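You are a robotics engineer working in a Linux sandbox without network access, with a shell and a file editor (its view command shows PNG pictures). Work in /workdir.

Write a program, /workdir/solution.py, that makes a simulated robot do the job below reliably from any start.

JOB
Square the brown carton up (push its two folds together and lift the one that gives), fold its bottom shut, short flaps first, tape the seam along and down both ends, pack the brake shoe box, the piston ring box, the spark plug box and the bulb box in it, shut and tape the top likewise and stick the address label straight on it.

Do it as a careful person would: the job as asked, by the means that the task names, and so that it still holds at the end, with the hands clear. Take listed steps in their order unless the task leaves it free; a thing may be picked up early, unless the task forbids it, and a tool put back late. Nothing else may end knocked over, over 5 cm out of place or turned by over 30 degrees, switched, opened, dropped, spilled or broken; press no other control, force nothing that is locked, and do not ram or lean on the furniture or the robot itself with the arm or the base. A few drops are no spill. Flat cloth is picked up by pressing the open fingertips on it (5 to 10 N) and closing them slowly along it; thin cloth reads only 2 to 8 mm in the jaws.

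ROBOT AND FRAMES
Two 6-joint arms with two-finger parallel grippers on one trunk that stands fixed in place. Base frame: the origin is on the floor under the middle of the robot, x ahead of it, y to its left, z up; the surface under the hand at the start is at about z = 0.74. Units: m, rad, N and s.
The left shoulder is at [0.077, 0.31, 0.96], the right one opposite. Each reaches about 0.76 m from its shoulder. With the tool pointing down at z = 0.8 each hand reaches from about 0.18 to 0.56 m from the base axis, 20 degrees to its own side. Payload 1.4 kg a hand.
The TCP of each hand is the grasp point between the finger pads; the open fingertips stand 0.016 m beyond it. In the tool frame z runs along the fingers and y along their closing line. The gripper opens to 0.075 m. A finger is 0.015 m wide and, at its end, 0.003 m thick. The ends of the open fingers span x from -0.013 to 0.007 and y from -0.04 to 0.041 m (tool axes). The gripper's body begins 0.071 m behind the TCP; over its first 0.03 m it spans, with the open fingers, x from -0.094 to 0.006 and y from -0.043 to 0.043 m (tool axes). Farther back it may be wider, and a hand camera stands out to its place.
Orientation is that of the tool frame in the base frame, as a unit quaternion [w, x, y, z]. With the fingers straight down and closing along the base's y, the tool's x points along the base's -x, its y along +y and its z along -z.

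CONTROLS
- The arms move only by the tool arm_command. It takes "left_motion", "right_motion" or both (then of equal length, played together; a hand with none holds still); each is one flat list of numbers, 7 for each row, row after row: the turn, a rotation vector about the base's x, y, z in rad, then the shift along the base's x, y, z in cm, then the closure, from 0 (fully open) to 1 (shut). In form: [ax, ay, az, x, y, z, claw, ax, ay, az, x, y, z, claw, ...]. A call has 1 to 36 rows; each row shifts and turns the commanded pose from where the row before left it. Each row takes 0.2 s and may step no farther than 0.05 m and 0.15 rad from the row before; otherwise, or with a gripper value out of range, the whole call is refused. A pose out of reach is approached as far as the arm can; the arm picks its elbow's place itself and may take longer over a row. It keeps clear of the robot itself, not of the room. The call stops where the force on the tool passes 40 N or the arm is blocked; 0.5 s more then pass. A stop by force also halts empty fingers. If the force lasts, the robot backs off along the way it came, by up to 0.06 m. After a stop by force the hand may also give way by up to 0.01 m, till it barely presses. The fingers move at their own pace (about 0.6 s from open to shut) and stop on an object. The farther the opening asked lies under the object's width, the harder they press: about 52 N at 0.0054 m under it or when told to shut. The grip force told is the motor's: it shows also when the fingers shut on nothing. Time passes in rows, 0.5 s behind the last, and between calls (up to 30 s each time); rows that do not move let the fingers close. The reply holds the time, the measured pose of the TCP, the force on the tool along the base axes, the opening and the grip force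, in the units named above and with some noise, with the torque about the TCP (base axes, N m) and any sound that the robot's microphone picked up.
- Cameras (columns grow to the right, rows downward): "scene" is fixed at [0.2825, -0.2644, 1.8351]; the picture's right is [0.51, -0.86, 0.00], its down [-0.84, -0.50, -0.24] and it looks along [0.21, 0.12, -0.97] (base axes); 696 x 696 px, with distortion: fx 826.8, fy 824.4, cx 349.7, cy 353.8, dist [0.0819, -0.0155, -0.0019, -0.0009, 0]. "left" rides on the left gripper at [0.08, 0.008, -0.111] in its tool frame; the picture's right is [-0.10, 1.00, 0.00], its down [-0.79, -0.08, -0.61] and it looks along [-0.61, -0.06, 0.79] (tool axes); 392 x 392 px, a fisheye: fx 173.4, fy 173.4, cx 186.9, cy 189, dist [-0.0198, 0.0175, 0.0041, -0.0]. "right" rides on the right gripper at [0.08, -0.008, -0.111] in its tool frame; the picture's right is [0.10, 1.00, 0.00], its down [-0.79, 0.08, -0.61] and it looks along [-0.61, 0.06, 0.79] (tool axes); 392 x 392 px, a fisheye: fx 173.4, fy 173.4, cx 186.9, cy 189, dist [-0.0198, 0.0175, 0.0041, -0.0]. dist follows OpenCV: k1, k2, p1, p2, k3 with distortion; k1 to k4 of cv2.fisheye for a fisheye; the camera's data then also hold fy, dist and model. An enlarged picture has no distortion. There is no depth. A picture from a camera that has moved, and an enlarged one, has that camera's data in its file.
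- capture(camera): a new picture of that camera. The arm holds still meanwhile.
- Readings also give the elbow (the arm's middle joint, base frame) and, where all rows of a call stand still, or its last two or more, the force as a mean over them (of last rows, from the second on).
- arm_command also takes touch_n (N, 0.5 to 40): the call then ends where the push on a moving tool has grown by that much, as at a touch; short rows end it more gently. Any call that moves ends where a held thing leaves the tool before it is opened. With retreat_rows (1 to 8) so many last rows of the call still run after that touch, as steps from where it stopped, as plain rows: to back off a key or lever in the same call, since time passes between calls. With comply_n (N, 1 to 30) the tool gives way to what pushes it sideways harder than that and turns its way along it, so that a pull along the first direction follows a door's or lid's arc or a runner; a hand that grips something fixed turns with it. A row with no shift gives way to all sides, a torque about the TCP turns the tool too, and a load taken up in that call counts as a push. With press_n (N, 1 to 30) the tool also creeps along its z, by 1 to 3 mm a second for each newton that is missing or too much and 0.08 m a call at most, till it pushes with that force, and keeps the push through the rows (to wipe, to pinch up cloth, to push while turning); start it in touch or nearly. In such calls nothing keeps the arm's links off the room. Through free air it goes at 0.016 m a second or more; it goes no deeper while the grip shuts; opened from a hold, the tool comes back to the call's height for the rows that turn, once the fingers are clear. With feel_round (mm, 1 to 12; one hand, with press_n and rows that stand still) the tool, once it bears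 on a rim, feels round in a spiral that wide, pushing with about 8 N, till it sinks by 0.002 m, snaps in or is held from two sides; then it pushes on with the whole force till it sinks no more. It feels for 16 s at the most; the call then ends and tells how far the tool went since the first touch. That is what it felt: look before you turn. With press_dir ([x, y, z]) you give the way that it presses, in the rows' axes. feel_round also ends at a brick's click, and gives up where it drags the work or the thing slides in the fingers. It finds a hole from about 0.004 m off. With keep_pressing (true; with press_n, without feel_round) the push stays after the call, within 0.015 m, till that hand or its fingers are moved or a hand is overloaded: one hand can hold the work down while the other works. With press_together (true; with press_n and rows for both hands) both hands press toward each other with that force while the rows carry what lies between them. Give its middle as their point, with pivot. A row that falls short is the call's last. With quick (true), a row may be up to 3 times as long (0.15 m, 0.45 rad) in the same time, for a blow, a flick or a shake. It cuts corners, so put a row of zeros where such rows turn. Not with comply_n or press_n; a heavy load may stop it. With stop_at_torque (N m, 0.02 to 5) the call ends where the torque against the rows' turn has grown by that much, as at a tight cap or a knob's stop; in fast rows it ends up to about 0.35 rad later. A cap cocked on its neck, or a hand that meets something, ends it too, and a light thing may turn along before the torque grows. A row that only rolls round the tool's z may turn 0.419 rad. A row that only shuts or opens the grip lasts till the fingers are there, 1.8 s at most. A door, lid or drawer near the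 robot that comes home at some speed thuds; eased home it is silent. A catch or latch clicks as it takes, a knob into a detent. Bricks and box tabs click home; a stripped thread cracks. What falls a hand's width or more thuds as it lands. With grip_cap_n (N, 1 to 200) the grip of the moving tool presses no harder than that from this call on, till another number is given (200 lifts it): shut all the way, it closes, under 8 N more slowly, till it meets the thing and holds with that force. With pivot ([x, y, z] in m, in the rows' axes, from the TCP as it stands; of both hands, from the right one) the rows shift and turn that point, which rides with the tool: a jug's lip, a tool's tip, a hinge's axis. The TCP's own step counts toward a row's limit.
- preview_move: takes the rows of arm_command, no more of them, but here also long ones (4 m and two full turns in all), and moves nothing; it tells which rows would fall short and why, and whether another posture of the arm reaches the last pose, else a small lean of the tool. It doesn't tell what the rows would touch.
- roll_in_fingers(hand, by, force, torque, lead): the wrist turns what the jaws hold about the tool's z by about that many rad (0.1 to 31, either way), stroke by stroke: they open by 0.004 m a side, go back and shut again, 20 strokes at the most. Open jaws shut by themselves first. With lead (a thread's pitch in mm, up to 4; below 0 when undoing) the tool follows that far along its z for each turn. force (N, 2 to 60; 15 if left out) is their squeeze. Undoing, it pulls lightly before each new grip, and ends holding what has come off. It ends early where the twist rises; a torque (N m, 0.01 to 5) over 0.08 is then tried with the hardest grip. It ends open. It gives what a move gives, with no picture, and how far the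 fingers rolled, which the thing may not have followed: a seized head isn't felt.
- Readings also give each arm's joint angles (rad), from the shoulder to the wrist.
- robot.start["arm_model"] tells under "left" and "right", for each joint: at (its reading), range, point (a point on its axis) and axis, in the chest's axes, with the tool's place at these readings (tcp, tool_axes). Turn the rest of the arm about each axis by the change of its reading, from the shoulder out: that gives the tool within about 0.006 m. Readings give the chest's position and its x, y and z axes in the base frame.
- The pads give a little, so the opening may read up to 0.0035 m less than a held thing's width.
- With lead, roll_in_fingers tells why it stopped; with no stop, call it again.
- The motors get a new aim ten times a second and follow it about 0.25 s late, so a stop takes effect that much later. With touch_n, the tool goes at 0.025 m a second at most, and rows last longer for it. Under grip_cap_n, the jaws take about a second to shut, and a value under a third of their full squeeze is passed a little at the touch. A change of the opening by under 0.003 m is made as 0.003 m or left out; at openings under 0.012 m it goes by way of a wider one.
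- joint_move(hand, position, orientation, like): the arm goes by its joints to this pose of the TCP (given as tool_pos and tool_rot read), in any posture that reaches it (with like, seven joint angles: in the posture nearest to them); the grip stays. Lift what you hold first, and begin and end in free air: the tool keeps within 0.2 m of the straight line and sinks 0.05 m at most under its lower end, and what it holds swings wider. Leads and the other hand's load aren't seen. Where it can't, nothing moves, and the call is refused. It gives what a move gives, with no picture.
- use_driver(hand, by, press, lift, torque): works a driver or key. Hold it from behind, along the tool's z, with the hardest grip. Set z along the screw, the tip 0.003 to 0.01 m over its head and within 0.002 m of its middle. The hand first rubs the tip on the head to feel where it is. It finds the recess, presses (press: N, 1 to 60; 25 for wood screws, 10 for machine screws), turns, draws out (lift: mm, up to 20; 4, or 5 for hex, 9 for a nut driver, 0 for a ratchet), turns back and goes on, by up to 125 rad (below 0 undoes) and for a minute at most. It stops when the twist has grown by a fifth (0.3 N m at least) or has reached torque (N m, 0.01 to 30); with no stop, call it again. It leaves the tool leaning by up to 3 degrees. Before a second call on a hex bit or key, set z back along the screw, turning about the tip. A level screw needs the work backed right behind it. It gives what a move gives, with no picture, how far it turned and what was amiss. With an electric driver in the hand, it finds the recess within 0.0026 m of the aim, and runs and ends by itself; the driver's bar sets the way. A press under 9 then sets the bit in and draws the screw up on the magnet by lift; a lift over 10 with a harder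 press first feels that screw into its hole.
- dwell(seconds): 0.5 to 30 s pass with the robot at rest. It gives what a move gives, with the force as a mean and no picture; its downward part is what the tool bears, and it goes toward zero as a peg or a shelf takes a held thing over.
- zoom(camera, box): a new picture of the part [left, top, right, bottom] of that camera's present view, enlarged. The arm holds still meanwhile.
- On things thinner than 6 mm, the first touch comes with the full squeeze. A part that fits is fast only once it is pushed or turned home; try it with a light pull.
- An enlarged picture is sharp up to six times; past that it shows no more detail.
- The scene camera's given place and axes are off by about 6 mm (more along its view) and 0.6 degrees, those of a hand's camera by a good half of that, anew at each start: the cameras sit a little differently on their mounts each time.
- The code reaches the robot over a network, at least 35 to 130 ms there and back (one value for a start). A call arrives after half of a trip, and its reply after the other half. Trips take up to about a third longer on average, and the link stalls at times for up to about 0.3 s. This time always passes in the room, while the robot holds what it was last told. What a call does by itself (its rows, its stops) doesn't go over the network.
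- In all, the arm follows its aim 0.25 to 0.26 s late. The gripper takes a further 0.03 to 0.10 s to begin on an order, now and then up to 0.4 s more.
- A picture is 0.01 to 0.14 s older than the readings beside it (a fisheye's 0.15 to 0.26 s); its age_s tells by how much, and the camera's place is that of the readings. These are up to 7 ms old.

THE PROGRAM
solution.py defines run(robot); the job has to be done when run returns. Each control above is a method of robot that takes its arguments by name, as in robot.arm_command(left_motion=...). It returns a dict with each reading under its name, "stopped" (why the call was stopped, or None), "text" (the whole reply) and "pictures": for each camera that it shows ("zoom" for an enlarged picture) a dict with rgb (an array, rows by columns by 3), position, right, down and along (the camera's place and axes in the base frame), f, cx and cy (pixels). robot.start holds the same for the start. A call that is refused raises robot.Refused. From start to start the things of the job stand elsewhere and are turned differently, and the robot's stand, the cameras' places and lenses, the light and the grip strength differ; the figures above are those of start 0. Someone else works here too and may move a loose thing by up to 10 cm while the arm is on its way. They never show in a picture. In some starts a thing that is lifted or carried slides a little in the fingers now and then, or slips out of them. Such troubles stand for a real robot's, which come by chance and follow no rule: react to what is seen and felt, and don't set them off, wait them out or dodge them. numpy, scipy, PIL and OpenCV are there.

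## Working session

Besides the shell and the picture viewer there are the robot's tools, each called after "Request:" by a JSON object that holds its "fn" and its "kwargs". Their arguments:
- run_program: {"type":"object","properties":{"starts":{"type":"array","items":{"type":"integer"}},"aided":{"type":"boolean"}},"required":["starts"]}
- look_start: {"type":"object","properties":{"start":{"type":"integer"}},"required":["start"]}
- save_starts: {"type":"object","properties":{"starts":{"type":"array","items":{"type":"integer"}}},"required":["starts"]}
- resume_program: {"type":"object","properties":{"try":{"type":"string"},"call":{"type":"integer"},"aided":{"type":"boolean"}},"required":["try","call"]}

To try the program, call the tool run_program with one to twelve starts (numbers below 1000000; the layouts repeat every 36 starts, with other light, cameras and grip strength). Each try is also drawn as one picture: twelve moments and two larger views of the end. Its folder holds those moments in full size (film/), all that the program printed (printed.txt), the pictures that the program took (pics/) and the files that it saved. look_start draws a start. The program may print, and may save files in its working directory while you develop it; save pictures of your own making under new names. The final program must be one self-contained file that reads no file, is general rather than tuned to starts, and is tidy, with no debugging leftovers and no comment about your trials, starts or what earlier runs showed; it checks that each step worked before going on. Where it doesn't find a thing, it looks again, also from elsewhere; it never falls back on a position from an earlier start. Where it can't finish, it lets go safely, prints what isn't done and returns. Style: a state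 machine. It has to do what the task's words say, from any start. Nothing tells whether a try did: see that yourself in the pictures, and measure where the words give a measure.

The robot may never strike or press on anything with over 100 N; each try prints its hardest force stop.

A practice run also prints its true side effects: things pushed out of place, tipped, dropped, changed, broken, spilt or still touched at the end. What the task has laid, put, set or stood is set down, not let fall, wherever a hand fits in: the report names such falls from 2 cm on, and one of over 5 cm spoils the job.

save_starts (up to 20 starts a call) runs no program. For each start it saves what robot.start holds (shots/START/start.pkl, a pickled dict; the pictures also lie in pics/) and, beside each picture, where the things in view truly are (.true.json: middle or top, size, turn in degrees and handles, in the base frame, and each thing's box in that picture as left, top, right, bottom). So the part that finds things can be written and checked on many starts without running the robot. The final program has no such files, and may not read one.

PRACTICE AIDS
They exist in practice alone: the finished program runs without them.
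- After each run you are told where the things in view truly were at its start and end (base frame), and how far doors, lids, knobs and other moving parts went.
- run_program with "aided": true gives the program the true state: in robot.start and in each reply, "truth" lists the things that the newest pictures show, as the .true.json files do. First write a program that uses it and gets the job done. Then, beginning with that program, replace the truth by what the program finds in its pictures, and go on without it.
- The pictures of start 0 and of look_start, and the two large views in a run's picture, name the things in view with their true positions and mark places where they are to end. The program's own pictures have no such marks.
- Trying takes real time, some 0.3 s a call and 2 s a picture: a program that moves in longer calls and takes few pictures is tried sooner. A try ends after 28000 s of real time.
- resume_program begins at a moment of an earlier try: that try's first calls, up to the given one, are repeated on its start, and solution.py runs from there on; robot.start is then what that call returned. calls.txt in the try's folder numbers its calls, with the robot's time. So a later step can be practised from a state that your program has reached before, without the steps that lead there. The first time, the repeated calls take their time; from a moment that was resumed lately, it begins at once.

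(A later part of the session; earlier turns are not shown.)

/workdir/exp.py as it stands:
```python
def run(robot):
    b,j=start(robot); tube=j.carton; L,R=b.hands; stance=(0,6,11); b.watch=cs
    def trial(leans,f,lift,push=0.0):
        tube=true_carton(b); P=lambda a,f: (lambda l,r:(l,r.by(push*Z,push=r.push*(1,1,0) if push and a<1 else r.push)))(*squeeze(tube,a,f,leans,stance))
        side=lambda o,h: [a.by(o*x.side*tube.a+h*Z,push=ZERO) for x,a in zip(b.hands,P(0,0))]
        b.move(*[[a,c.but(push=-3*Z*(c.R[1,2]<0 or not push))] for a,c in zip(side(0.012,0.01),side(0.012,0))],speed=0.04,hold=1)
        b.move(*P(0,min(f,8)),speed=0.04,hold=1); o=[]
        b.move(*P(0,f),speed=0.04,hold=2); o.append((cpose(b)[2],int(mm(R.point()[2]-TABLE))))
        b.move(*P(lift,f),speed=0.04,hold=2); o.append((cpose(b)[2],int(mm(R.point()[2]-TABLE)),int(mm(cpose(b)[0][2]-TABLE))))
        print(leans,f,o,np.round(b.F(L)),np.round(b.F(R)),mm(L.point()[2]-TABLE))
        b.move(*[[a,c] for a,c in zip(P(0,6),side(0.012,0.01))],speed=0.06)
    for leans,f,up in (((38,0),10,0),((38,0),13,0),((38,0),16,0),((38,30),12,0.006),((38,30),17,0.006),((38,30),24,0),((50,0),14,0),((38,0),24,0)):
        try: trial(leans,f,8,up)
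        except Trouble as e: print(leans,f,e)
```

```bash
cd /workdir && ls && wc -l arm.py plan.py job.py dev.py exp.py && cat arm.py
```

```text
arm.py
dev.py
exp.py
job.py
kin.py
last.sh
mk.sh
montage.py
old
pics
plan.py
plot.py
rect.py
runs
s1.py
shots
solution.py
start0
stiff.py
tmp
  410 arm.py
  314 plan.py
  528 job.py
  153 dev.py
   14 exp.py
 1419 total
import numpy as np
from scipy.spatial.transform import Rotation

# --------------------------------------------------------------------------
# Geometry
# --------------------------------------------------------------------------
X, Y, Z = np.eye(3)
ZERO = np.zeros(3)
TABLE = 0.74


class Trouble(Exception):
    """A step did not work out."""


def vec(*numbers):
    return np.array(numbers, float)


def norm(v):
    return float(np.linalg.norm(v))


def unit(v):
    return np.asarray(v, float) / norm(v)


def sin(degrees):
    return np.sin(np.radians(degrees))


def cos(degrees):
    return np.cos(np.radians(degrees))


def wrap(degrees, period=360.0):
    return (degrees + period / 2) % period - period / 2


def heading(degrees):
    return vec(cos(degrees), sin(degrees), 0)


def bearing(v):
    return float(np.degrees(np.arctan2(v[1], v[0])))


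def about(axis, radians):
    """The matrix of a turn about a unit axis, or a stack of them for many angles."""
    x, y, z = axis
    k = np.array([[0, -z, y], [z, 0, -x], [-y, x, 0]])
    radians = np.asarray(radians)[..., None, None]
    return np.eye(3) + np.sin(radians) * k + (1 - np.cos(radians)) * (k @ k)


def rot(axis, degrees):
    return about(unit(axis), np.radians(degrees))


def turned(rotvec):
    return about(unit(rotvec), norm(rotvec)) if norm(rotvec) > 1e-12 else np.eye(3)


def rotvec(matrix):
    return Rotation.from_matrix(matrix).as_rotvec()


def frame(z, x):
    """The axes whose z is given and whose x lies as near to x as it can."""
    z = unit(z)
    x = unit(x - z * (x @ z))
    return np.column_stack([x, np.cross(z, x), z])


def tool(azimuth, tilt, roll=0.0):
    """Fingers down, raised by tilt toward azimuth and rolled about themselves."""
    return rot(Z, azimuth) @ rot(Y, -tilt) @ frame(-Z, -X) @ rot(Z, roll)


class Block:
    """A box in the room."""

    def __init__(self, centre, size, R=np.eye(3)):
        self.centre, self.size, self.R = np.asarray(centre, float), np.asarray(size, float), R

    def distance(self, points):
        d = abs((points - self.centre) @ self.R) - self.size / 2
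        return np.linalg.norm(np.maximum(d, 0), axis=-1) + np.minimum(d.max(-1), 0)

    def moved(self, centre, turn=np.eye(3)):
        return Block(centre, self.size, turn @ self.R)


# --------------------------------------------------------------------------
# The arms
# --------------------------------------------------------------------------
JOINT_LOW = vec(-2.583, -1.536, 0.30, -1.536, 0.035, -2.059)
JOINT_HIGH = vec(3.019, 2.059, 3.054, 1.536, 3.107, 2.059)
STIFFNESS = vec(80, 80, 80, 10, 10, 10)                    # N m / rad
DEAD_BAND = vec(0.006, 0.019, 0.017, 0.018, 0.013, 0.012)  # rad, from friction
DROOP = vec(0, -0.003, -0.003, 0, 0, 0)                    # rad
SOFTNESS = 0.003                                           # m / N, roughly
MOST_GIVE = 0.098                                          # a command farther off counts as blocked
TIP = vec(-0.002, 0, 0.016)                                # the fingertips, tool axes
OPEN, SHUT = 0.0, 1.0
FINGER_BALLS = np.array(    # x, y, z, radius in tool axes, with the jaws shut
    [(x, side * r, z, r) for side in (1, -1)
     for x, z, r in ((-0.003, 0.011, 0.004), (-0.004, -0.008, 0.007), (-0.003, -0.035, 0.009),
                     (-0.035, -0.025, 0.007), (-0.065, -0.055, 0.007))])
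HAND_BALLS = np.array(
    [(x, y, z, 0.008) for x in (-0.088, -0.044, 0.0) for y in (-0.037, 0, 0.037) for z in (-0.078, -0.098)]
    + [(0.03, 0, -0.125, 0.012), (0.055, 0, -0.125, 0.014), (0.08, 0, -0.111, 0.02),
       (-0.044, 0, -0.125, 0.035), (-0.044, 0, -0.166, 0.038), (-0.044, 0, -0.2, 0.038)])
NOTHING = np.zeros((0, 4))
BODY = [Block((0, 0, 0.72), (0.31, 0.84, 0.3)), Block((-0.02, 0, 1.1), (0.12, 0.12, 0.6)),
        Block((0.05, 0.3, 0.92), (0.13, 0.13, 0.2)), Block((0.05, -0.3, 0.92), (0.13, 0.13, 0.2))]


def closure(width):
    return float(np.clip(1 - width / 0.075, 0, 1))


def opening(grip):
    return 0.075 * (1 - grip)


class Hand:
    """One arm: its kinematics, what it was last told and what it reads."""

    def __init__(self, name):
        self.name = name
        self.side = 1 if name == 'left' else -1
        self.base = vec(0.06, 0.3 * self.side, 0.96)
        self.q = None                 # joint angles as read
        self.width = None             # opening as read
        self.sent = None              # commanded position and axes
        self.aim = None               # where it is meant to be
        self.sense = np.zeros(6)      # the way each joint last slid
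        self.trim = np.zeros(6)       # learnt correction of the command
        self.load = (0.0, ZERO)       # weight and centre of what it carries
        self.carried = NOTHING        # balls that stand in for what it carries
        self.other = None

    def chain(self, q):
        """Position and axes of the tool, and each joint's point and axis (for one q or many)."""
        s = self.side
        steps = ((0.02, 0, 0), (0, 0, 0.264), (0.245, 0, 0.06), (0.074, 0, 0),
                 (0, 0, 0), (0.1663, 0, -0.044))
        axes = (-s * Z, Y, Y, Y, s * Z, -s * X)
        q = q - vec(0, 0, np.pi / 2, 0, np.pi / 2, 0)
        p, R, points, ways = self.base + 0 * q[..., :3], np.eye(3), [], []
        for i, (axis, step) in enumerate(zip(axes, steps)):
            R = R @ about(axis, q[..., i])
            points.append(p)
            ways.append(R @ axis)
            p = p + R @ step
        return p, R @ np.column_stack([-Z, Y, X]), np.stack(points, -2), np.stack(ways, -2)

    def solve(self, p, R):
        """Joint angles for one pose or many, limits aside; too far a pose gives a stretched arm."""
        x, z = R[..., 0], R[..., 2]
        d = p - 0.1663 * z - 0.044 * x - self.base
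        azimuth = np.arctan2(d[..., 1], d[..., 0])
        out = about(Z, azimuth) @ X
        aside = np.clip(z[..., 1] * out[..., 0] - z[..., 0] * out[..., 1], -1, 1)
        pitch = np.arctan2(-z[..., 2], (z * out).sum(-1))
        r, h = (d * out).sum(-1) - 0.02 - 0.074 * np.cos(pitch), d[..., 2] + 0.074 * np.sin(pitch)
        upper, fore = 0.264, np.hypot(0.245, 0.06)
        bend = np.arccos(np.clip((r * r + h * h - upper ** 2 - fore ** 2) / (2 * upper * fore), -1, 1))
        q2 = np.arctan2(r, h) - np.arctan2(fore * np.sin(bend), upper + fore * np.cos(bend))
        q3 = bend + np.arctan2(0.06, 0.245)
        q4 = wrap(pitch - q2 - q3 + np.pi / 2, 2 * np.pi)
        x0 = -np.sin(pitch)[..., None] * out - np.cos(pitch)[..., None] * Z
        q6 = -self.side * np.arctan2((x * np.cross(z, x0)).sum(-1), (x * x0).sum(-1))
        return np.stack([-self.side * azimuth, q2, q3, q4, np.pi / 2 + self.side * np.arcsin(aside), q6], -1)

    def balls(self, q, width):
        """Centres and radii of balls that stand in for forearm, hand and fingers."""
        p, R, joints, _ = self.chain(q)
        fingers = FINGER_BALLS + np.outer(np.sign(FINGER_BALLS[:, 1]), vec(0, width / 2, 0, 0))
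        own = np.vstack([fingers, HAND_BALLS, self.carried])
        elbow, wrist = joints[..., 2:3, :], joints[..., 3:4, :]
        arm = elbow + vec(0, 0.25, 0.5, 0.75, 1)[:, None] * (wrist - elbow)
        centres = p[..., None, :] + own[:, :3] @ np.swapaxes(R, -1, -2)
        return np.concatenate([centres, arm], -2), np.r_[own[:, 3], 0.05, 0.045, 0.04, 0.04, 0.04]

    def gaps(self, q, blocks, width=0.0, floor=TABLE, alone=False):
        """The least gap to the floor, the robot itself and the blocks, for one q or many."""
        centres, radii = self.balls(q, width)
        gaps = [(centres[..., 2] - radii).min(-1) - floor]
        if not alone:
            others, their_radii = self.other.balls(self.other.q, self.other.width)
            apart = np.linalg.norm(centres[..., 1::3, None, :] - others[1::2], axis=-1)
            gaps.append((apart - radii[1::3, None] - their_radii[1::2]).min((-1, -2)) - 0.02)
        gaps += [(part.distance(centres[..., :-5, :]) - radii[:-5]).min(-1) - 0.01 for part in BODY]
        return np.min(gaps + [(block.distance(centres) - radii).min(-1) for block in blocks], axis=0)

    def route(self, goal, blocks, margin=0.03):
        """Joint angles by way of which the arm gets to the goal with room to spare."""
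        ends = np.array([self.angles(self.aim), self.angles(goal)])
        width = max(self.width, opening(goal.grip if goal.grip is not None else self.aim.grip))
        at_ends = self.gaps(ends, blocks, width)
        chance = np.random.default_rng(0)
        best, spread = ends[0] + vec(1, 2)[:, None] / 3 * (ends[1] - ends[0]), 0.0
        for spread in (0.0, 0.25, 0.5, 0.25, 0.12):
            vias = best + spread * chance.normal(size=(100 if spread else 1, 2, 6)) * vec(1, 1, 1, 1, 1, 0.4)
            vias = np.clip(np.concatenate([best[None], vias]), JOINT_LOW + 0.05, JOINT_HIGH - 0.05)
            knots = np.concatenate([0 * vias[:, :1] + ends[0], vias, 0 * vias[:, :1] + ends[1]], 1)
            q = np.concatenate([np.linspace(knots[:, i], knots[:, i + 1], 9, axis=1) for i in range(3)], 1)
            strides = np.linalg.norm(np.diff(q, axis=1, prepend=q[:, :1]) * vec(4, 4, 4, 2, 2, 1) / 10, axis=-1)
            gone = np.cumsum(strides, 1)
            wanted = np.minimum(margin, np.minimum(at_ends[0] + 0.2 * gone, at_ends[1] + 0.2 * (gone[:, -1:] - gone)))
            lack = np.maximum(wanted - self.gaps(q, blocks, width) - 0.003, 0).max(1)
            pick = np.argmin(gone[:, -1] + 50 * lack)
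            best = vias[pick]
            if spread == 0 and lack[pick] == 0:
                break
        if lack[pick] > margin:
            raise Trouble('there is no free way for the %s hand' % self.name)
        return best

    def aim_at(self, q, grip=None):
        p, R = self.chain(q)[:2]
        return Aim(p + R @ TIP, R, grip)

    def angles(self, aim):
        return self.solve(aim.point - aim.R @ aim.at, aim.R)

    def command(self, aim):
        """The joint command under which the soft arm holds this aim, friction aside."""
        q = self.angles(aim)
        p, R, points, ways = self.chain(q)
        weight, centre = self.load
        torque = (np.cross(aim.point - points, aim.push) + aim.twist
                  + np.cross(p + R @ centre - points, weight * Z))
        give = (torque * ways).sum(1) / STIFFNESS
        return q + give * min(1, MOST_GIVE / (norm(self.chain(q + give)[0] - p) + 1e-9)) + DROOP

    def room(self, *aims):
        """How far, in degrees, the joints stay from their limits at these aims."""
        qs = np.array([q for aim in aims for q in (self.angles(aim), self.command(aim))])
        return float(np.degrees(np.minimum(qs - JOINT_LOW, JOINT_HIGH - qs).min()))

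    @property
    def R(self):
        return self.chain(self.q)[1]

    def point(self, at=TIP):
        """Where a point that rides with the tool is read to be."""
        p, R = self.chain(self.q)[:2]
        return p + R @ at


class Aim:
    """A pose of a hand, given by the place of the tool's point `at`, and its push there."""

    def __init__(self, point, R, grip=None, push=ZERO, at=TIP, twist=ZERO):
        self.point, self.R, self.grip = np.asarray(point, float), R, grip
        self.push, self.at, self.twist = push, at, twist

    def but(self, **changes):
        return Aim(**{**vars(self), **changes})

    def by(self, shift, **changes):
        return self.but(point=self.point + shift, **changes)

    def about(self, at):
        """The same pose, told by another point of the tool."""
        point = self.point + self.R @ (at - self.at)
        return self.but(point=point, at=at, twist=self.twist + np.cross(self.point - point, self.push))

    def toward(self, other, share):
        a = self.about(other.at)
        mixed = {k: getattr(a, k) + share * (getattr(other, k) - getattr(a, k))
                 for k in ('point', 'push', 'twist')}
        return other.but(R=turned(share * rotvec(other.R @ a.R.T)) @ a.R, **mixed)


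class Arms:
    """Moves both hands along lists of aims, making up for their softness and friction."""

    def __init__(self, robot):
        self.robot = robot
        self.left, self.right = self.hands = Hand('left'), Hand('right')
        self.left.other, self.right.other = self.right, self.left
        self.read(robot.start)
        for hand in self.hands:
            self.restart(hand, OPEN)

    def read(self, reply):
        for hand in self.hands:
            if hand.name + '_tool_pos' in reply:
                w, x, y, z = reply[hand.name + '_tool_rot']
                hand.q = hand.solve(np.array(reply[hand.name + '_tool_pos']),
                                    Rotation.from_quat([x, y, z, w]).as_matrix())
                hand.width = reply[hand.name + '_gripper_width']
        return reply

    @staticmethod
    def restart(hand, grip):
        """After a stop the command lies where the hand is."""
        hand.sent = hand.chain(hand.q)[:2]
        hand.aim = Aim(hand.point(), hand.R, grip)
        hand.sense, hand.trim = np.zeros(6), np.zeros(6)

    def move(self, left=None, right=None, speed=0.12, rate=40.0, hold=0, free=0, **options):
        """Each hand goes through its aims, both in step (m/s, degrees/s); the first `free` by the joints."""
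        plans = {hand: aims if isinstance(aims, list) else [aims]
                 for hand, aims in zip(self.hands, (left, right)) if aims is not None}
        steps = {hand: [] for hand in plans}
        for i in range(max(map(len, plans.values()))):
            legs = {}
            for hand, aims in plans.items():
                a, b = steps[hand][-1] if i else hand.aim, aims[min(i, len(aims) - 1)]
                legs[hand] = a, b.but(grip=a.grip) if b.grip is None else b
            count = max(self.rows_for(a, b, speed, rate) for a, b in legs.values())
            for hand, (a, b) in legs.items():
                qa, qb = hand.angles(a), hand.angles(b)
                for share in np.arange(1, count + 1) / count:
                    step = a.toward(b, share)
                    if i < free:
                        p, step.R = hand.chain(qa + share * (qb - qa))[:2]
                        step.point = p + step.R @ step.at
                    steps[hand].append(step)
        commands = {hand: self.commands(hand, steps[hand]) for hand in plans}
        self.play({hand: c + c[-1:] * hold for hand, c in commands.items()}, **options)

    @staticmethod
    def rows_for(a, b, speed, rate):
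        a = a.about(b.at)
        seconds = max(norm(b.point - a.point + SOFTNESS * (b.push - a.push)) / speed,
                      np.degrees(norm(rotvec(b.R @ a.R.T))) / rate, norm(b.push - a.push) / 15)
        return max(1, int(np.ceil(seconds / 0.2 - 1e-6)))

    @staticmethod
    def commands(hand, steps):
        """Joint commands that lead each joint by its dead band the way it is to slide."""
        commands, before = [], hand.angles(hand.aim)
        for step in steps:
            q = hand.angles(step)
            hand.sense = np.clip(hand.sense + (q - before) / 0.002, -1, 1)
            commands.append((hand.command(step) + hand.sense * DEAD_BAND + hand.trim, step.grip))
            before = q
        hand.aim = steps[-1]
        return commands

    def play(self, commands, **options):
        rows = {hand: [] for hand in commands}
        for entries in zip(*commands.values()):
            shifts = {}
            for hand, (q, grip) in zip(commands, entries):
                p, R = hand.chain(np.clip(q, JOINT_LOW + 0.004, JOINT_HIGH - 0.004))[:2]
                shifts[hand] = rotvec(R @ hand.sent[1].T), p - hand.sent[0], grip
                hand.sent = p, R
            parts = 1 + int(max(max(norm(turn) / 0.145, norm(shift) / 0.048) for turn, shift, _ in shifts.values()))
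            for hand, (turn, shift, grip) in shifts.items():
                rows[hand] += [[*(turn / parts), *(100 * shift / parts), grip]] * parts
        for first in range(0, len(next(iter(rows.values()))), 36):
            motions = {hand.name + '_motion': [float(x) for row in rows[hand][first:first + 36] for x in row]
                       for hand in rows}
            reply = self.read(self.robot.arm_command(**motions, **options))
            why = reply['stopped'] or next((key for key in reply if 'out of reach' in key), None)
            if why:
                for hand in rows:
                    self.restart(hand, motions[hand.name + '_motion'][-1])
                raise Trouble('a move was cut short: ' + why[:110])

    @staticmethod
    def learn(*hands, gain=0.8):
        """Adds what a hand still lacks of its aim to its further commands."""
        for hand in hands:
            hand.trim = hand.trim + gain * (hand.angles(hand.aim) - hand.q)

    def settle(self, *hands):
        """In free air, takes out what is left between the aim and the readings."""
        commands = {}
        for hand in hands:
            error = hand.angles(hand.aim) - hand.q
            hand.sense = np.where(abs(error) > 0.15 * DEAD_BAND, np.sign(error), hand.sense)
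            hand.trim = hand.trim + error
            commands[hand] = [(hand.command(hand.aim) + hand.sense * DEAD_BAND + hand.trim, hand.aim.grip)] * 2
        self.play(commands)

    def go(self, hand, *aims, **options):
        self.move(**{hand.name: list(aims)}, **options)

    def travel(self, hand, goal, blocks, *then, **options):
        """Round the blocks to the goal, and from there straight on through further aims."""
        vias = [hand.aim_at(q, goal.grip) for q in hand.route(goal, blocks)]
        self.go(hand, *vias, goal, *then, free=3, **{'speed': 0.25, 'rate': 60, **options})

    def shift(self, hand, by, **options):
        self.go(hand, hand.aim.by(by), **options)

    def grip(self, hand, grip, **options):
        self.go(hand, hand.aim.but(grip=grip), hold=3, **options)


def scores(hand, p, R, blocks=(), width=0.0, floor=-1.0):
    """For each pose: 1 where the joints and the hand have all the room they need, below 0 where they have none."""
    q = hand.solve(p, R)
    joints = np.degrees(np.minimum(q - JOINT_LOW, JOINT_HIGH - q).min(-1)) / 20
    free = hand.gaps(q, blocks, width, floor, alone=True) / 0.015
    return np.minimum(np.minimum(joints, free), 1) + 0.05 * np.minimum(joints, 2)


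def ease(hand, aims, blocks=()):
    """The worst score among the aims."""
    p, R = np.array([aim.point - aim.R @ aim.at for aim in aims]), np.array([aim.R for aim in aims])
    return float(scores(hand, p, R, blocks, max(opening(aim.grip) for aim in aims)).min())
```

```bash
cd /workdir && cat plan.py
```

```text
from arm import *
from itertools import product

# --------------------------------------------------------------------------
# The things
# --------------------------------------------------------------------------
LONG, SHORT, WALL = 0.24, 0.17, 0.1014      # the carton between its creases
CARD, FLAP = 0.0035, 0.086
OUTSIDE = vec(SHORT + 2 * CARD, LONG + 2 * CARD, WALL + 2 * CARD)
UPRIGHT, UPSIDE_DOWN = TABLE + CARD + WALL, TABLE + FLAP + WALL     # heights of the upper creases
SIDES = ('left', 'right', 'near', 'far')
SHUT_FLAPS = dict.fromkeys(SIDES, 90.0)
ITEMS = {'brake shoe box': vec(0.115, 0.055, 0.036), 'piston ring box': vec(0.058, 0.056, 0.020),
         'spark plug box': vec(0.085, 0.026, 0.024), 'bulb box': vec(0.075, 0.040, 0.038)}
LABEL, FEEDER = vec(0.114, 0.076, 0.0), vec(0.118, 0.12, 0.075)
GUN = vec(0.307, 0.125, 0.058)              # lying on its side, x from the handle to the roller
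HANDLE, ROLLER = vec(-0.056, -0.0175, -0.002), vec(0.142, -0.052, 0.0)


class Tube:
    """The carton lying on a long wall, flat or opened; f runs through it, away from the robot."""

    def __init__(self, xy, yaw, angle, shut=False):
        self.c, self.yaw, self.angle = vec(xy[0], xy[1], TABLE), yaw, angle
        self.shut = shut              # at its far end
        self.f, self.a, _ = rot(Z, yaw).T

    def stop(self):
        """The fold that stays on the table."""
        return self.c + (LONG / 2 + 0.001) * self.a

    def fold(self, angle, length=SHORT + 0.004):
        """The fold that rises."""
        return self.c - LONG / 2 * self.a + length * (sin(angle) * Z - cos(angle) * self.a)

    def blocks(self):
        corners = [self.stop(), self.fold(0, 0), self.fold(self.angle), self.fold(self.angle) + LONG * self.a]
        cut = FLAP * self.shut
        return [Block((p + q) / 2 + CARD * Z - cut / 2 * self.f, (WALL + 2 * FLAP - cut, CARD, norm(q - p)),
                      frame(q - p, self.f))
                for p, q in zip(corners, corners[1:] + corners[:1])]


class Box:
    """The carton standing; f is its forward axis, a runs along the seam to the left."""

    def __init__(self, xy, yaw, rim, angle=None):
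        self.c, self.yaw, self.rim = vec(xy[0], xy[1], rim), yaw, rim
        self.R = rot(Z, yaw)
        self.f, self.a, _ = self.R.T
        self.angle = dict(angle or dict.fromkeys(SIDES, 0.0))     # of the upper flaps, inward

    def moved(self, xy, yaw):
        return Box(xy, yaw, self.rim, self.angle)

    def out(self, side):
        return {'left': self.a, 'right': -self.a, 'near': -self.f, 'far': self.f}[side]

    def crease(self, side):
        if side in ('near', 'far'):
            return self.c + SHORT / 2 * self.out(side)
        return self.c + LONG / 2 * self.out(side) - 0.004 * Z

    def axes(self, side, angle):
        """The way a flap runs from its crease, and its outward normal."""
        out = self.out(side)
        return cos(angle) * Z - sin(angle) * out, cos(angle) * out + sin(angle) * Z

    def on(self, side, angle, reach, off=0.0):
        along, normal = self.axes(side, angle)
        return self.crease(side) + reach * along + (CARD + off) * normal

    def blocks(self):
        blocks = []
        for side, angle in self.angle.items():
            out, crease = self.out(side), self.crease(side)
            across, width = np.cross(Z, out), LONG if side in ('near', 'far') else SHORT
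            along, normal = self.axes(side, angle)
            height = crease[2] - TABLE
            blocks += [Block(crease + CARD / 2 * out - height / 2 * Z, (CARD, width, height),
                             np.column_stack([out, across, Z])),
                       Block(self.on(side, angle, FLAP / 2, -CARD / 2), (CARD, width, FLAP),
                             np.column_stack([normal, across, along]))]
        return blocks


def lying(xy, yaw, size, under=TABLE):
    return Block(vec(xy[0], xy[1], under + size[2] / 2), size, rot(Z, yaw))


# --------------------------------------------------------------------------
# How the hands go about each step
# --------------------------------------------------------------------------
def slanted(toward, forward, x):
    """Fingers down, leaning by (direction, degrees) two ways."""
    return frame(-Z + sum(np.tan(np.radians(lean)) * way for way, lean in (toward, forward)), x)


def from_side(side, lean, flip=1):
    """Fingers down, leaning in from a side; the camera is on that side unless flipped."""
    return frame(-cos(lean) * Z - sin(lean) * side, flip * (cos(lean) * side - sin(lean) * Z))


def squeeze(tube, angle, force, leans, stance):
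    """Both fingertips press the folds toward each other."""
    along, left_forward, right_forward = stance
    stop, fold = tube.stop() + along * tube.f, tube.fold(angle) + along * tube.f
    return (Aim(stop + 0.003 * tube.a, slanted((-tube.a, leans[0]), (tube.f, left_forward), -tube.f), SHUT,
                push=-0.95 * force * tube.a - 9 * Z),
            Aim(fold, slanted((tube.a, leans[1]), (tube.f, right_forward), -tube.f), SHUT,
                push=force * unit(stop - fold) - 4 * Z * (angle < 1)))


def roll_up(tube, box, far_end, slant, along):
    """The left hand holds the near upper flap of a lying carton and rolls it over its far edge."""
    half = OUTSIDE[0] / 2
    edge, crease = vec(far_end, 0, -half), vec(-WALL / 2, 0, half - CARD / 2)
    held = vec(0.016 - FLAP, along, 0)
    grip = frame(heading(-slant), -heading(-slant - 90))
    first, last = tube.c + far_end * tube.f, box.c * (1, 1, 0) + TABLE * Z - half * box.f
    aims, late = [], far_end < FLAP
    for pitch, share, lift, lead in ((0, 0, 0, 0), (10, 0.1, 4, 8), (22, 0.5, 8, 10), (34, 0.9, 6, 12), (45, 1, 0, 12),
                                     (57, 1, -4, 10), (70, 1, -4, 2), (80, 1, -2, -4), (90, 1, 0, -8)):
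        share = min(1, pitch / 70) if late else share
        R = rot(Z, tube.yaw + share * (box.yaw - tube.yaw)) @ rot(Y, pitch)
        flap = R @ rot(Y, lead)
        point = first + share * (last - first) + lift / 1000 * Z + R @ (crease - edge) + flap @ held
        aims.append(Aim(point, flap @ rot(Y, 12 * (pitch == 0)) @ grip, SHUT, at=ZERO))
    return aims


def spring(side, angle):
    """The moment with which a crease resists."""
    return (0.15 + 0.25 * np.radians(angle)) * (1.4 if side in ('near', 'far') else 1)


def push_flap(box, side, angle, R, width, reach=0.064, share=1.0, at=TIP):
    return Aim(box.on(side, angle, reach, 0.003), R, closure(width), at=at,
               push=-share * spring(side, angle) / reach * box.axes(side, angle)[1])


def fold_short(box, side, angle):
    """The left hand's open fingertips keep the carton from turning; the right hand's are shut."""
    def planned(*values):
        return np.interp(angle, (0, 30, 60, 90, 120), values)

    share = planned(1, 1, 0.9, 0.7, 0.6)
    if side == 'left':
        return push_flap(box, side, angle, from_side(box.a, planned(52, 48, 42, 33, 26)), 0.06, share=share)
    R = (rot(box.a, -planned(38, 36, 30, 18, 15)) @ from_side(-box.a, planned(45, 43, 38, 22, 12))
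         @ rot(Z, planned(35, 40, 45, 38, 20)))
    return push_flap(box, side, angle, R, 0.0, share=share)


def pinch_near(box, angle):
    """The left hand holds the near flap by its left end."""
    along = box.axes('near', angle)[0]
    return Aim(box.on('near', angle, 0.05, -CARD / 2) + 0.1 * box.a,
               frame(-cos(63) * along - sin(63) * box.a, -along), SHUT, at=ZERO)


def bar(box):
    """The slope of the right hand's fingers lies across both short flaps."""
    return Aim(box.c + 0.012 * box.a + 0.035 * box.f - 0.003 * Z, rot(Z, -5) @ from_side(-box.a, 44, -1), SHUT,
               at=vec(-0.045, 0, -0.018))


def shove_near(box, angle):
    return push_flap(box, 'near', angle, from_side(-box.f, 35), 0.05, 0.06, 0.6).by(-0.015 * box.a)


def hook_far(box, angle):
    """The left hand's outer finger draws the far flap down."""
    width = np.interp(angle, [0, 30], [0.075, 0.045])
    z = unit(-Z - np.tan(np.radians(40)) * box.a + np.tan(np.radians(np.interp(angle, [0, 70], [15, 0]))) * box.f)
    y = unit(box.f - z * (z @ box.f))
    sign = np.sign(np.cross(y, z) @ box.a)
    R = np.column_stack([sign * np.cross(y, z), sign * y, z])
    return push_flap(box, 'far', angle, R, width, 0.063, 0.9, vec(-0.002, sign * width / 2, 0.016)).by(
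        0.065 * box.a - 0.002 * box.axes('far', angle)[1])


def hold_seam(box):
    """The left hand has a fingertip on each long flap."""
    return Aim(box.c + 0.072 * box.a + (CARD + 0.002) * Z, from_side(box.a, 37), closure(0.045), push=-15 * Z)


def gun_grip(lean, aside, flip):
    """The tool's axes in the gun's."""
    return rot(X, aside) @ frame(sin(lean) * X - cos(lean) * Z, flip * X)


TAPE_GRIP = gun_grip(18, -5, 1)
CARRY_GRIPS = [gun_grip(lean, aside, -1) for lean, aside in ((10, 0), (20, 0), (30, 0), (30, -10), (40, -10))]
GUN_REST = lying(vec(0.37, -0.53, 0) - rot(Z, 42) @ HANDLE, 42, GUN)
GUN_BALLS = ((vec(0.037, 0.008, 0), 0.058), (ROLLER, 0.025), (vec(0.1, -0.03, 0), 0.03), (vec(-0.13, -0.018, 0), 0.016))


def on_handle(gun, grip):
    return Aim(gun.centre + gun.R @ HANDLE, gun.R @ grip, closure(0.06), at=ZERO)


def roller(box, along, height, lean, push=ZERO):
    """The gun's roller is at a place on the line of the seam, the height counted from the lid."""
    x, y = -cos(48 - lean) * box.a - sin(48 - lean) * Z, cos(48 - lean) * Z - sin(48 - lean) * box.a
    return Aim(box.c + along * box.a + (CARD + height) * Z, np.column_stack([x, y, np.cross(x, y)]) @ TAPE_GRIP,
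               SHUT, push, TAPE_GRIP.T @ (ROLLER - HANDLE))


def straddle(hand, boxes, corner, blocks):
    """The open fingers straddle an upright edge of the carton in each of its poses."""
    choices = []
    for flip, lean in product((1, -1), (0, 10, 20, 30)):
        aims = []
        for box in boxes:
            out, edge = unit(box.R @ corner), box.R @ (corner * OUTSIDE / 2)
            point = box.c + edge - 0.022 * out + (CARD - 0.024) * Z
            slope, across = np.tan(np.radians(lean)) * unit((point - hand.base) * (1, 1, 0)), np.cross(Z, out)
            aims.append(Aim(point, frame(slope - 0.5 * across * (slope @ across) - Z, flip * out), closure(0.06),
                            push=-3.5 * unit(edge)))
        merit = min(ease(hand, [aims[i], aims[i].by(0.04 * Z - 0.02 * unit(aims[i].push))], blocks + [
            Block(boxes[i].c - 0.06 * Z, (SHORT - 0.03, LONG - 0.03, 0.1), boxes[i].R)]) for i in (0, -1))
        choices.append((min(merit, ease(hand, aims), 0.8) - lean / 150, aims))
    return max(choices, key=lambda choice: choice[0])


def turning(hands, box, xy, turn, blocks):
    """The aims by which both hands carry two opposite corners through as much of a turn as they can."""
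    choices = []
    for step, side in product({min(abs(turn), most) for most in (85, 70, 55, 40, 25)}, (1, -1)):
        there = xy if step == abs(turn) else vec(xy[0], min(xy[1], -0.11))
        boxes = [box.moved(box.c[:2] + k * (there - box.c[:2]), box.yaw + k * step * np.sign(turn))
                 for k in np.linspace(0, 1, 5)]
        corner = vec(side, 1, 0)
        corner *= np.sign(boxes[2].R @ (corner * OUTSIDE) @ heading(125))
        (left_ease, left), (right_ease, right) = (straddle(hand, boxes, hand.side * corner, blocks) for hand in hands)
        merit = min(left_ease, right_ease)
        choices.append((min(merit, 0.35) + 0.02 * merit + (step + 30 * (step == abs(turn))) / 800,
                        merit, left, right, boxes[-1]))
    return max(choices, key=lambda choice: choice[0])[1:]


def tipping(hand, box, forward):
    """A hand has a pad on an end wall and its other finger on the near wall while the carton tips forward."""
    out, inset, rise, height = hand.side * box.a, 0.04, 0.025, 0.127
    first = box.c * (1, 1, 0) + (inset - OUTSIDE[0] / 2) * box.f
    last = box.c * (1, 1, 0) + forward * box.f
    aims = []
    for share in np.linspace(0, 1, 7):
        tipped = rot(box.a, 90 * share)
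        lever = tipped @ ((inset - OUTSIDE[0]) * box.f + height * Z)
        y = tipped @ unit(np.sqrt(0.075 ** 2 - inset ** 2 - rise ** 2) * out + inset * box.f - rise * Z)
        pitch = 50 + 36 * share
        z = cos(pitch) * box.f - sin(pitch) * Z
        z = unit(z - out * (z @ y) / (out @ y))
        point = first + share * (last - first) + (TABLE + lever[2] + 0.004 * sin(180 * share)) * Z
        aims.append(Aim(point + OUTSIDE[1] / 2 * out - 0.0375 * y, frame(z, hand.side * np.cross(y, z)), OPEN))
    return aims


class Grasp:
    """A way to hold an item from above, told in axes that lie level with x along the jaws' slot."""

    def __init__(self, item, quarter, skew, tilt, lean, along):
        self.size = item.size[[1, 0, 2]] if quarter % 2 else item.size
        length, self.width, height = self.size
        self.R = rot(X, lean) @ tool(0, tilt)
        self.grip = closure(self.width / cos(skew) + 0.028)
        lowest = 0.004 + opening(self.grip) / 2 * abs(sin(lean)) + 0.005 * sin(tilt)
        self.offset = vec(along * length, 0, max(lowest, height - 0.028) + 0.016 * cos(tilt))
        self.yaw = bearing(item.R[:, 0]) + 90 * quarter
        self.pick = self.at(item.centre, self.yaw, item.centre[2] - height / 2)
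        self.pick.R = rot(Z, skew) @ self.pick.R
        self.fits = (self.width / cos(skew) + 0.015 * abs(sin(skew)) < 0.063
                     and lowest + self.width / 2 * abs(sin(lean)) < height - 0.01)
        self.cost = abs(skew) / 80 + abs(lean) / 60 + abs(along) + (tilt / 70) ** 2

    def at(self, xy, yaw, under):
        """The hand's aim with the item standing at a place."""
        return Aim(vec(xy[0], xy[1], under) + rot(Z, yaw) @ self.offset, rot(Z, yaw) @ self.R, self.grip, at=ZERO)

    def balls(self):
        radius = norm(self.size[1:]) / 2
        return np.array([[*(self.R.T @ (vec(x, 0, self.size[2] / 2) - self.offset)), radius]
                         for x in vec(-0.4, 0, 0.4) * self.size[0]])


def grasps(hand, item, blocks, tilts, leans=(0,), alongs=(0,)):
    """The grasps that the hand can reach, the best first, each with its merit."""
    every = [Grasp(item, *way) for way in product(range(4), (0, 8, -8, 18, -18, 28, -28), tilts, leans, alongs)
             if item.size[1 - way[0] % 2] < 0.06]
    every = [grasp for grasp in every if grasp.fits]
    if not every:
        return []
    p, R = np.array([grasp.pick.point for grasp in every]), np.array([grasp.pick.R for grasp in every])
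    width = opening(every[0].grip)
    merits = np.minimum(scores(hand, p, R, blocks, width, TABLE - 0.012), scores(hand, p + 0.07 * Z, R))
    rated = [(min(merit, 0.7) - grasp.cost, grasp) for merit, grasp in zip(merits, every) if merit > 0.2]
    return sorted(rated, key=lambda pair: -pair[0])


def entry(grasp, box, along, row, under):
    """The way of a held item from above the flaps down into the carton."""
    low = grasp.at(box.c + along * box.a + row * box.f, box.yaw - 90, under).but(grip=SHUT)
    top = box.rim + FLAP - under
    return [low.by(up * Z - inward * row * box.f, R=rot(box.f, -raised) @ low.R)
            for up, inward, raised in ((top + 0.04, 0.7, 22), (top - 0.03, 0.7, 8), (top - 0.09, 0.6, 0), (0.045, 0, 0), (0, 0, 0))]


def pinch_label(label, pitch):
    """The left hand holds the label by the end that points back along its x."""
    way = label.R[:, 0]
    return Aim(label.centre - (LABEL[0] / 2 - 0.016) * way,
               frame(cos(pitch) * way - sin(pitch) * Z, np.cross(Z, way)), SHUT)
```

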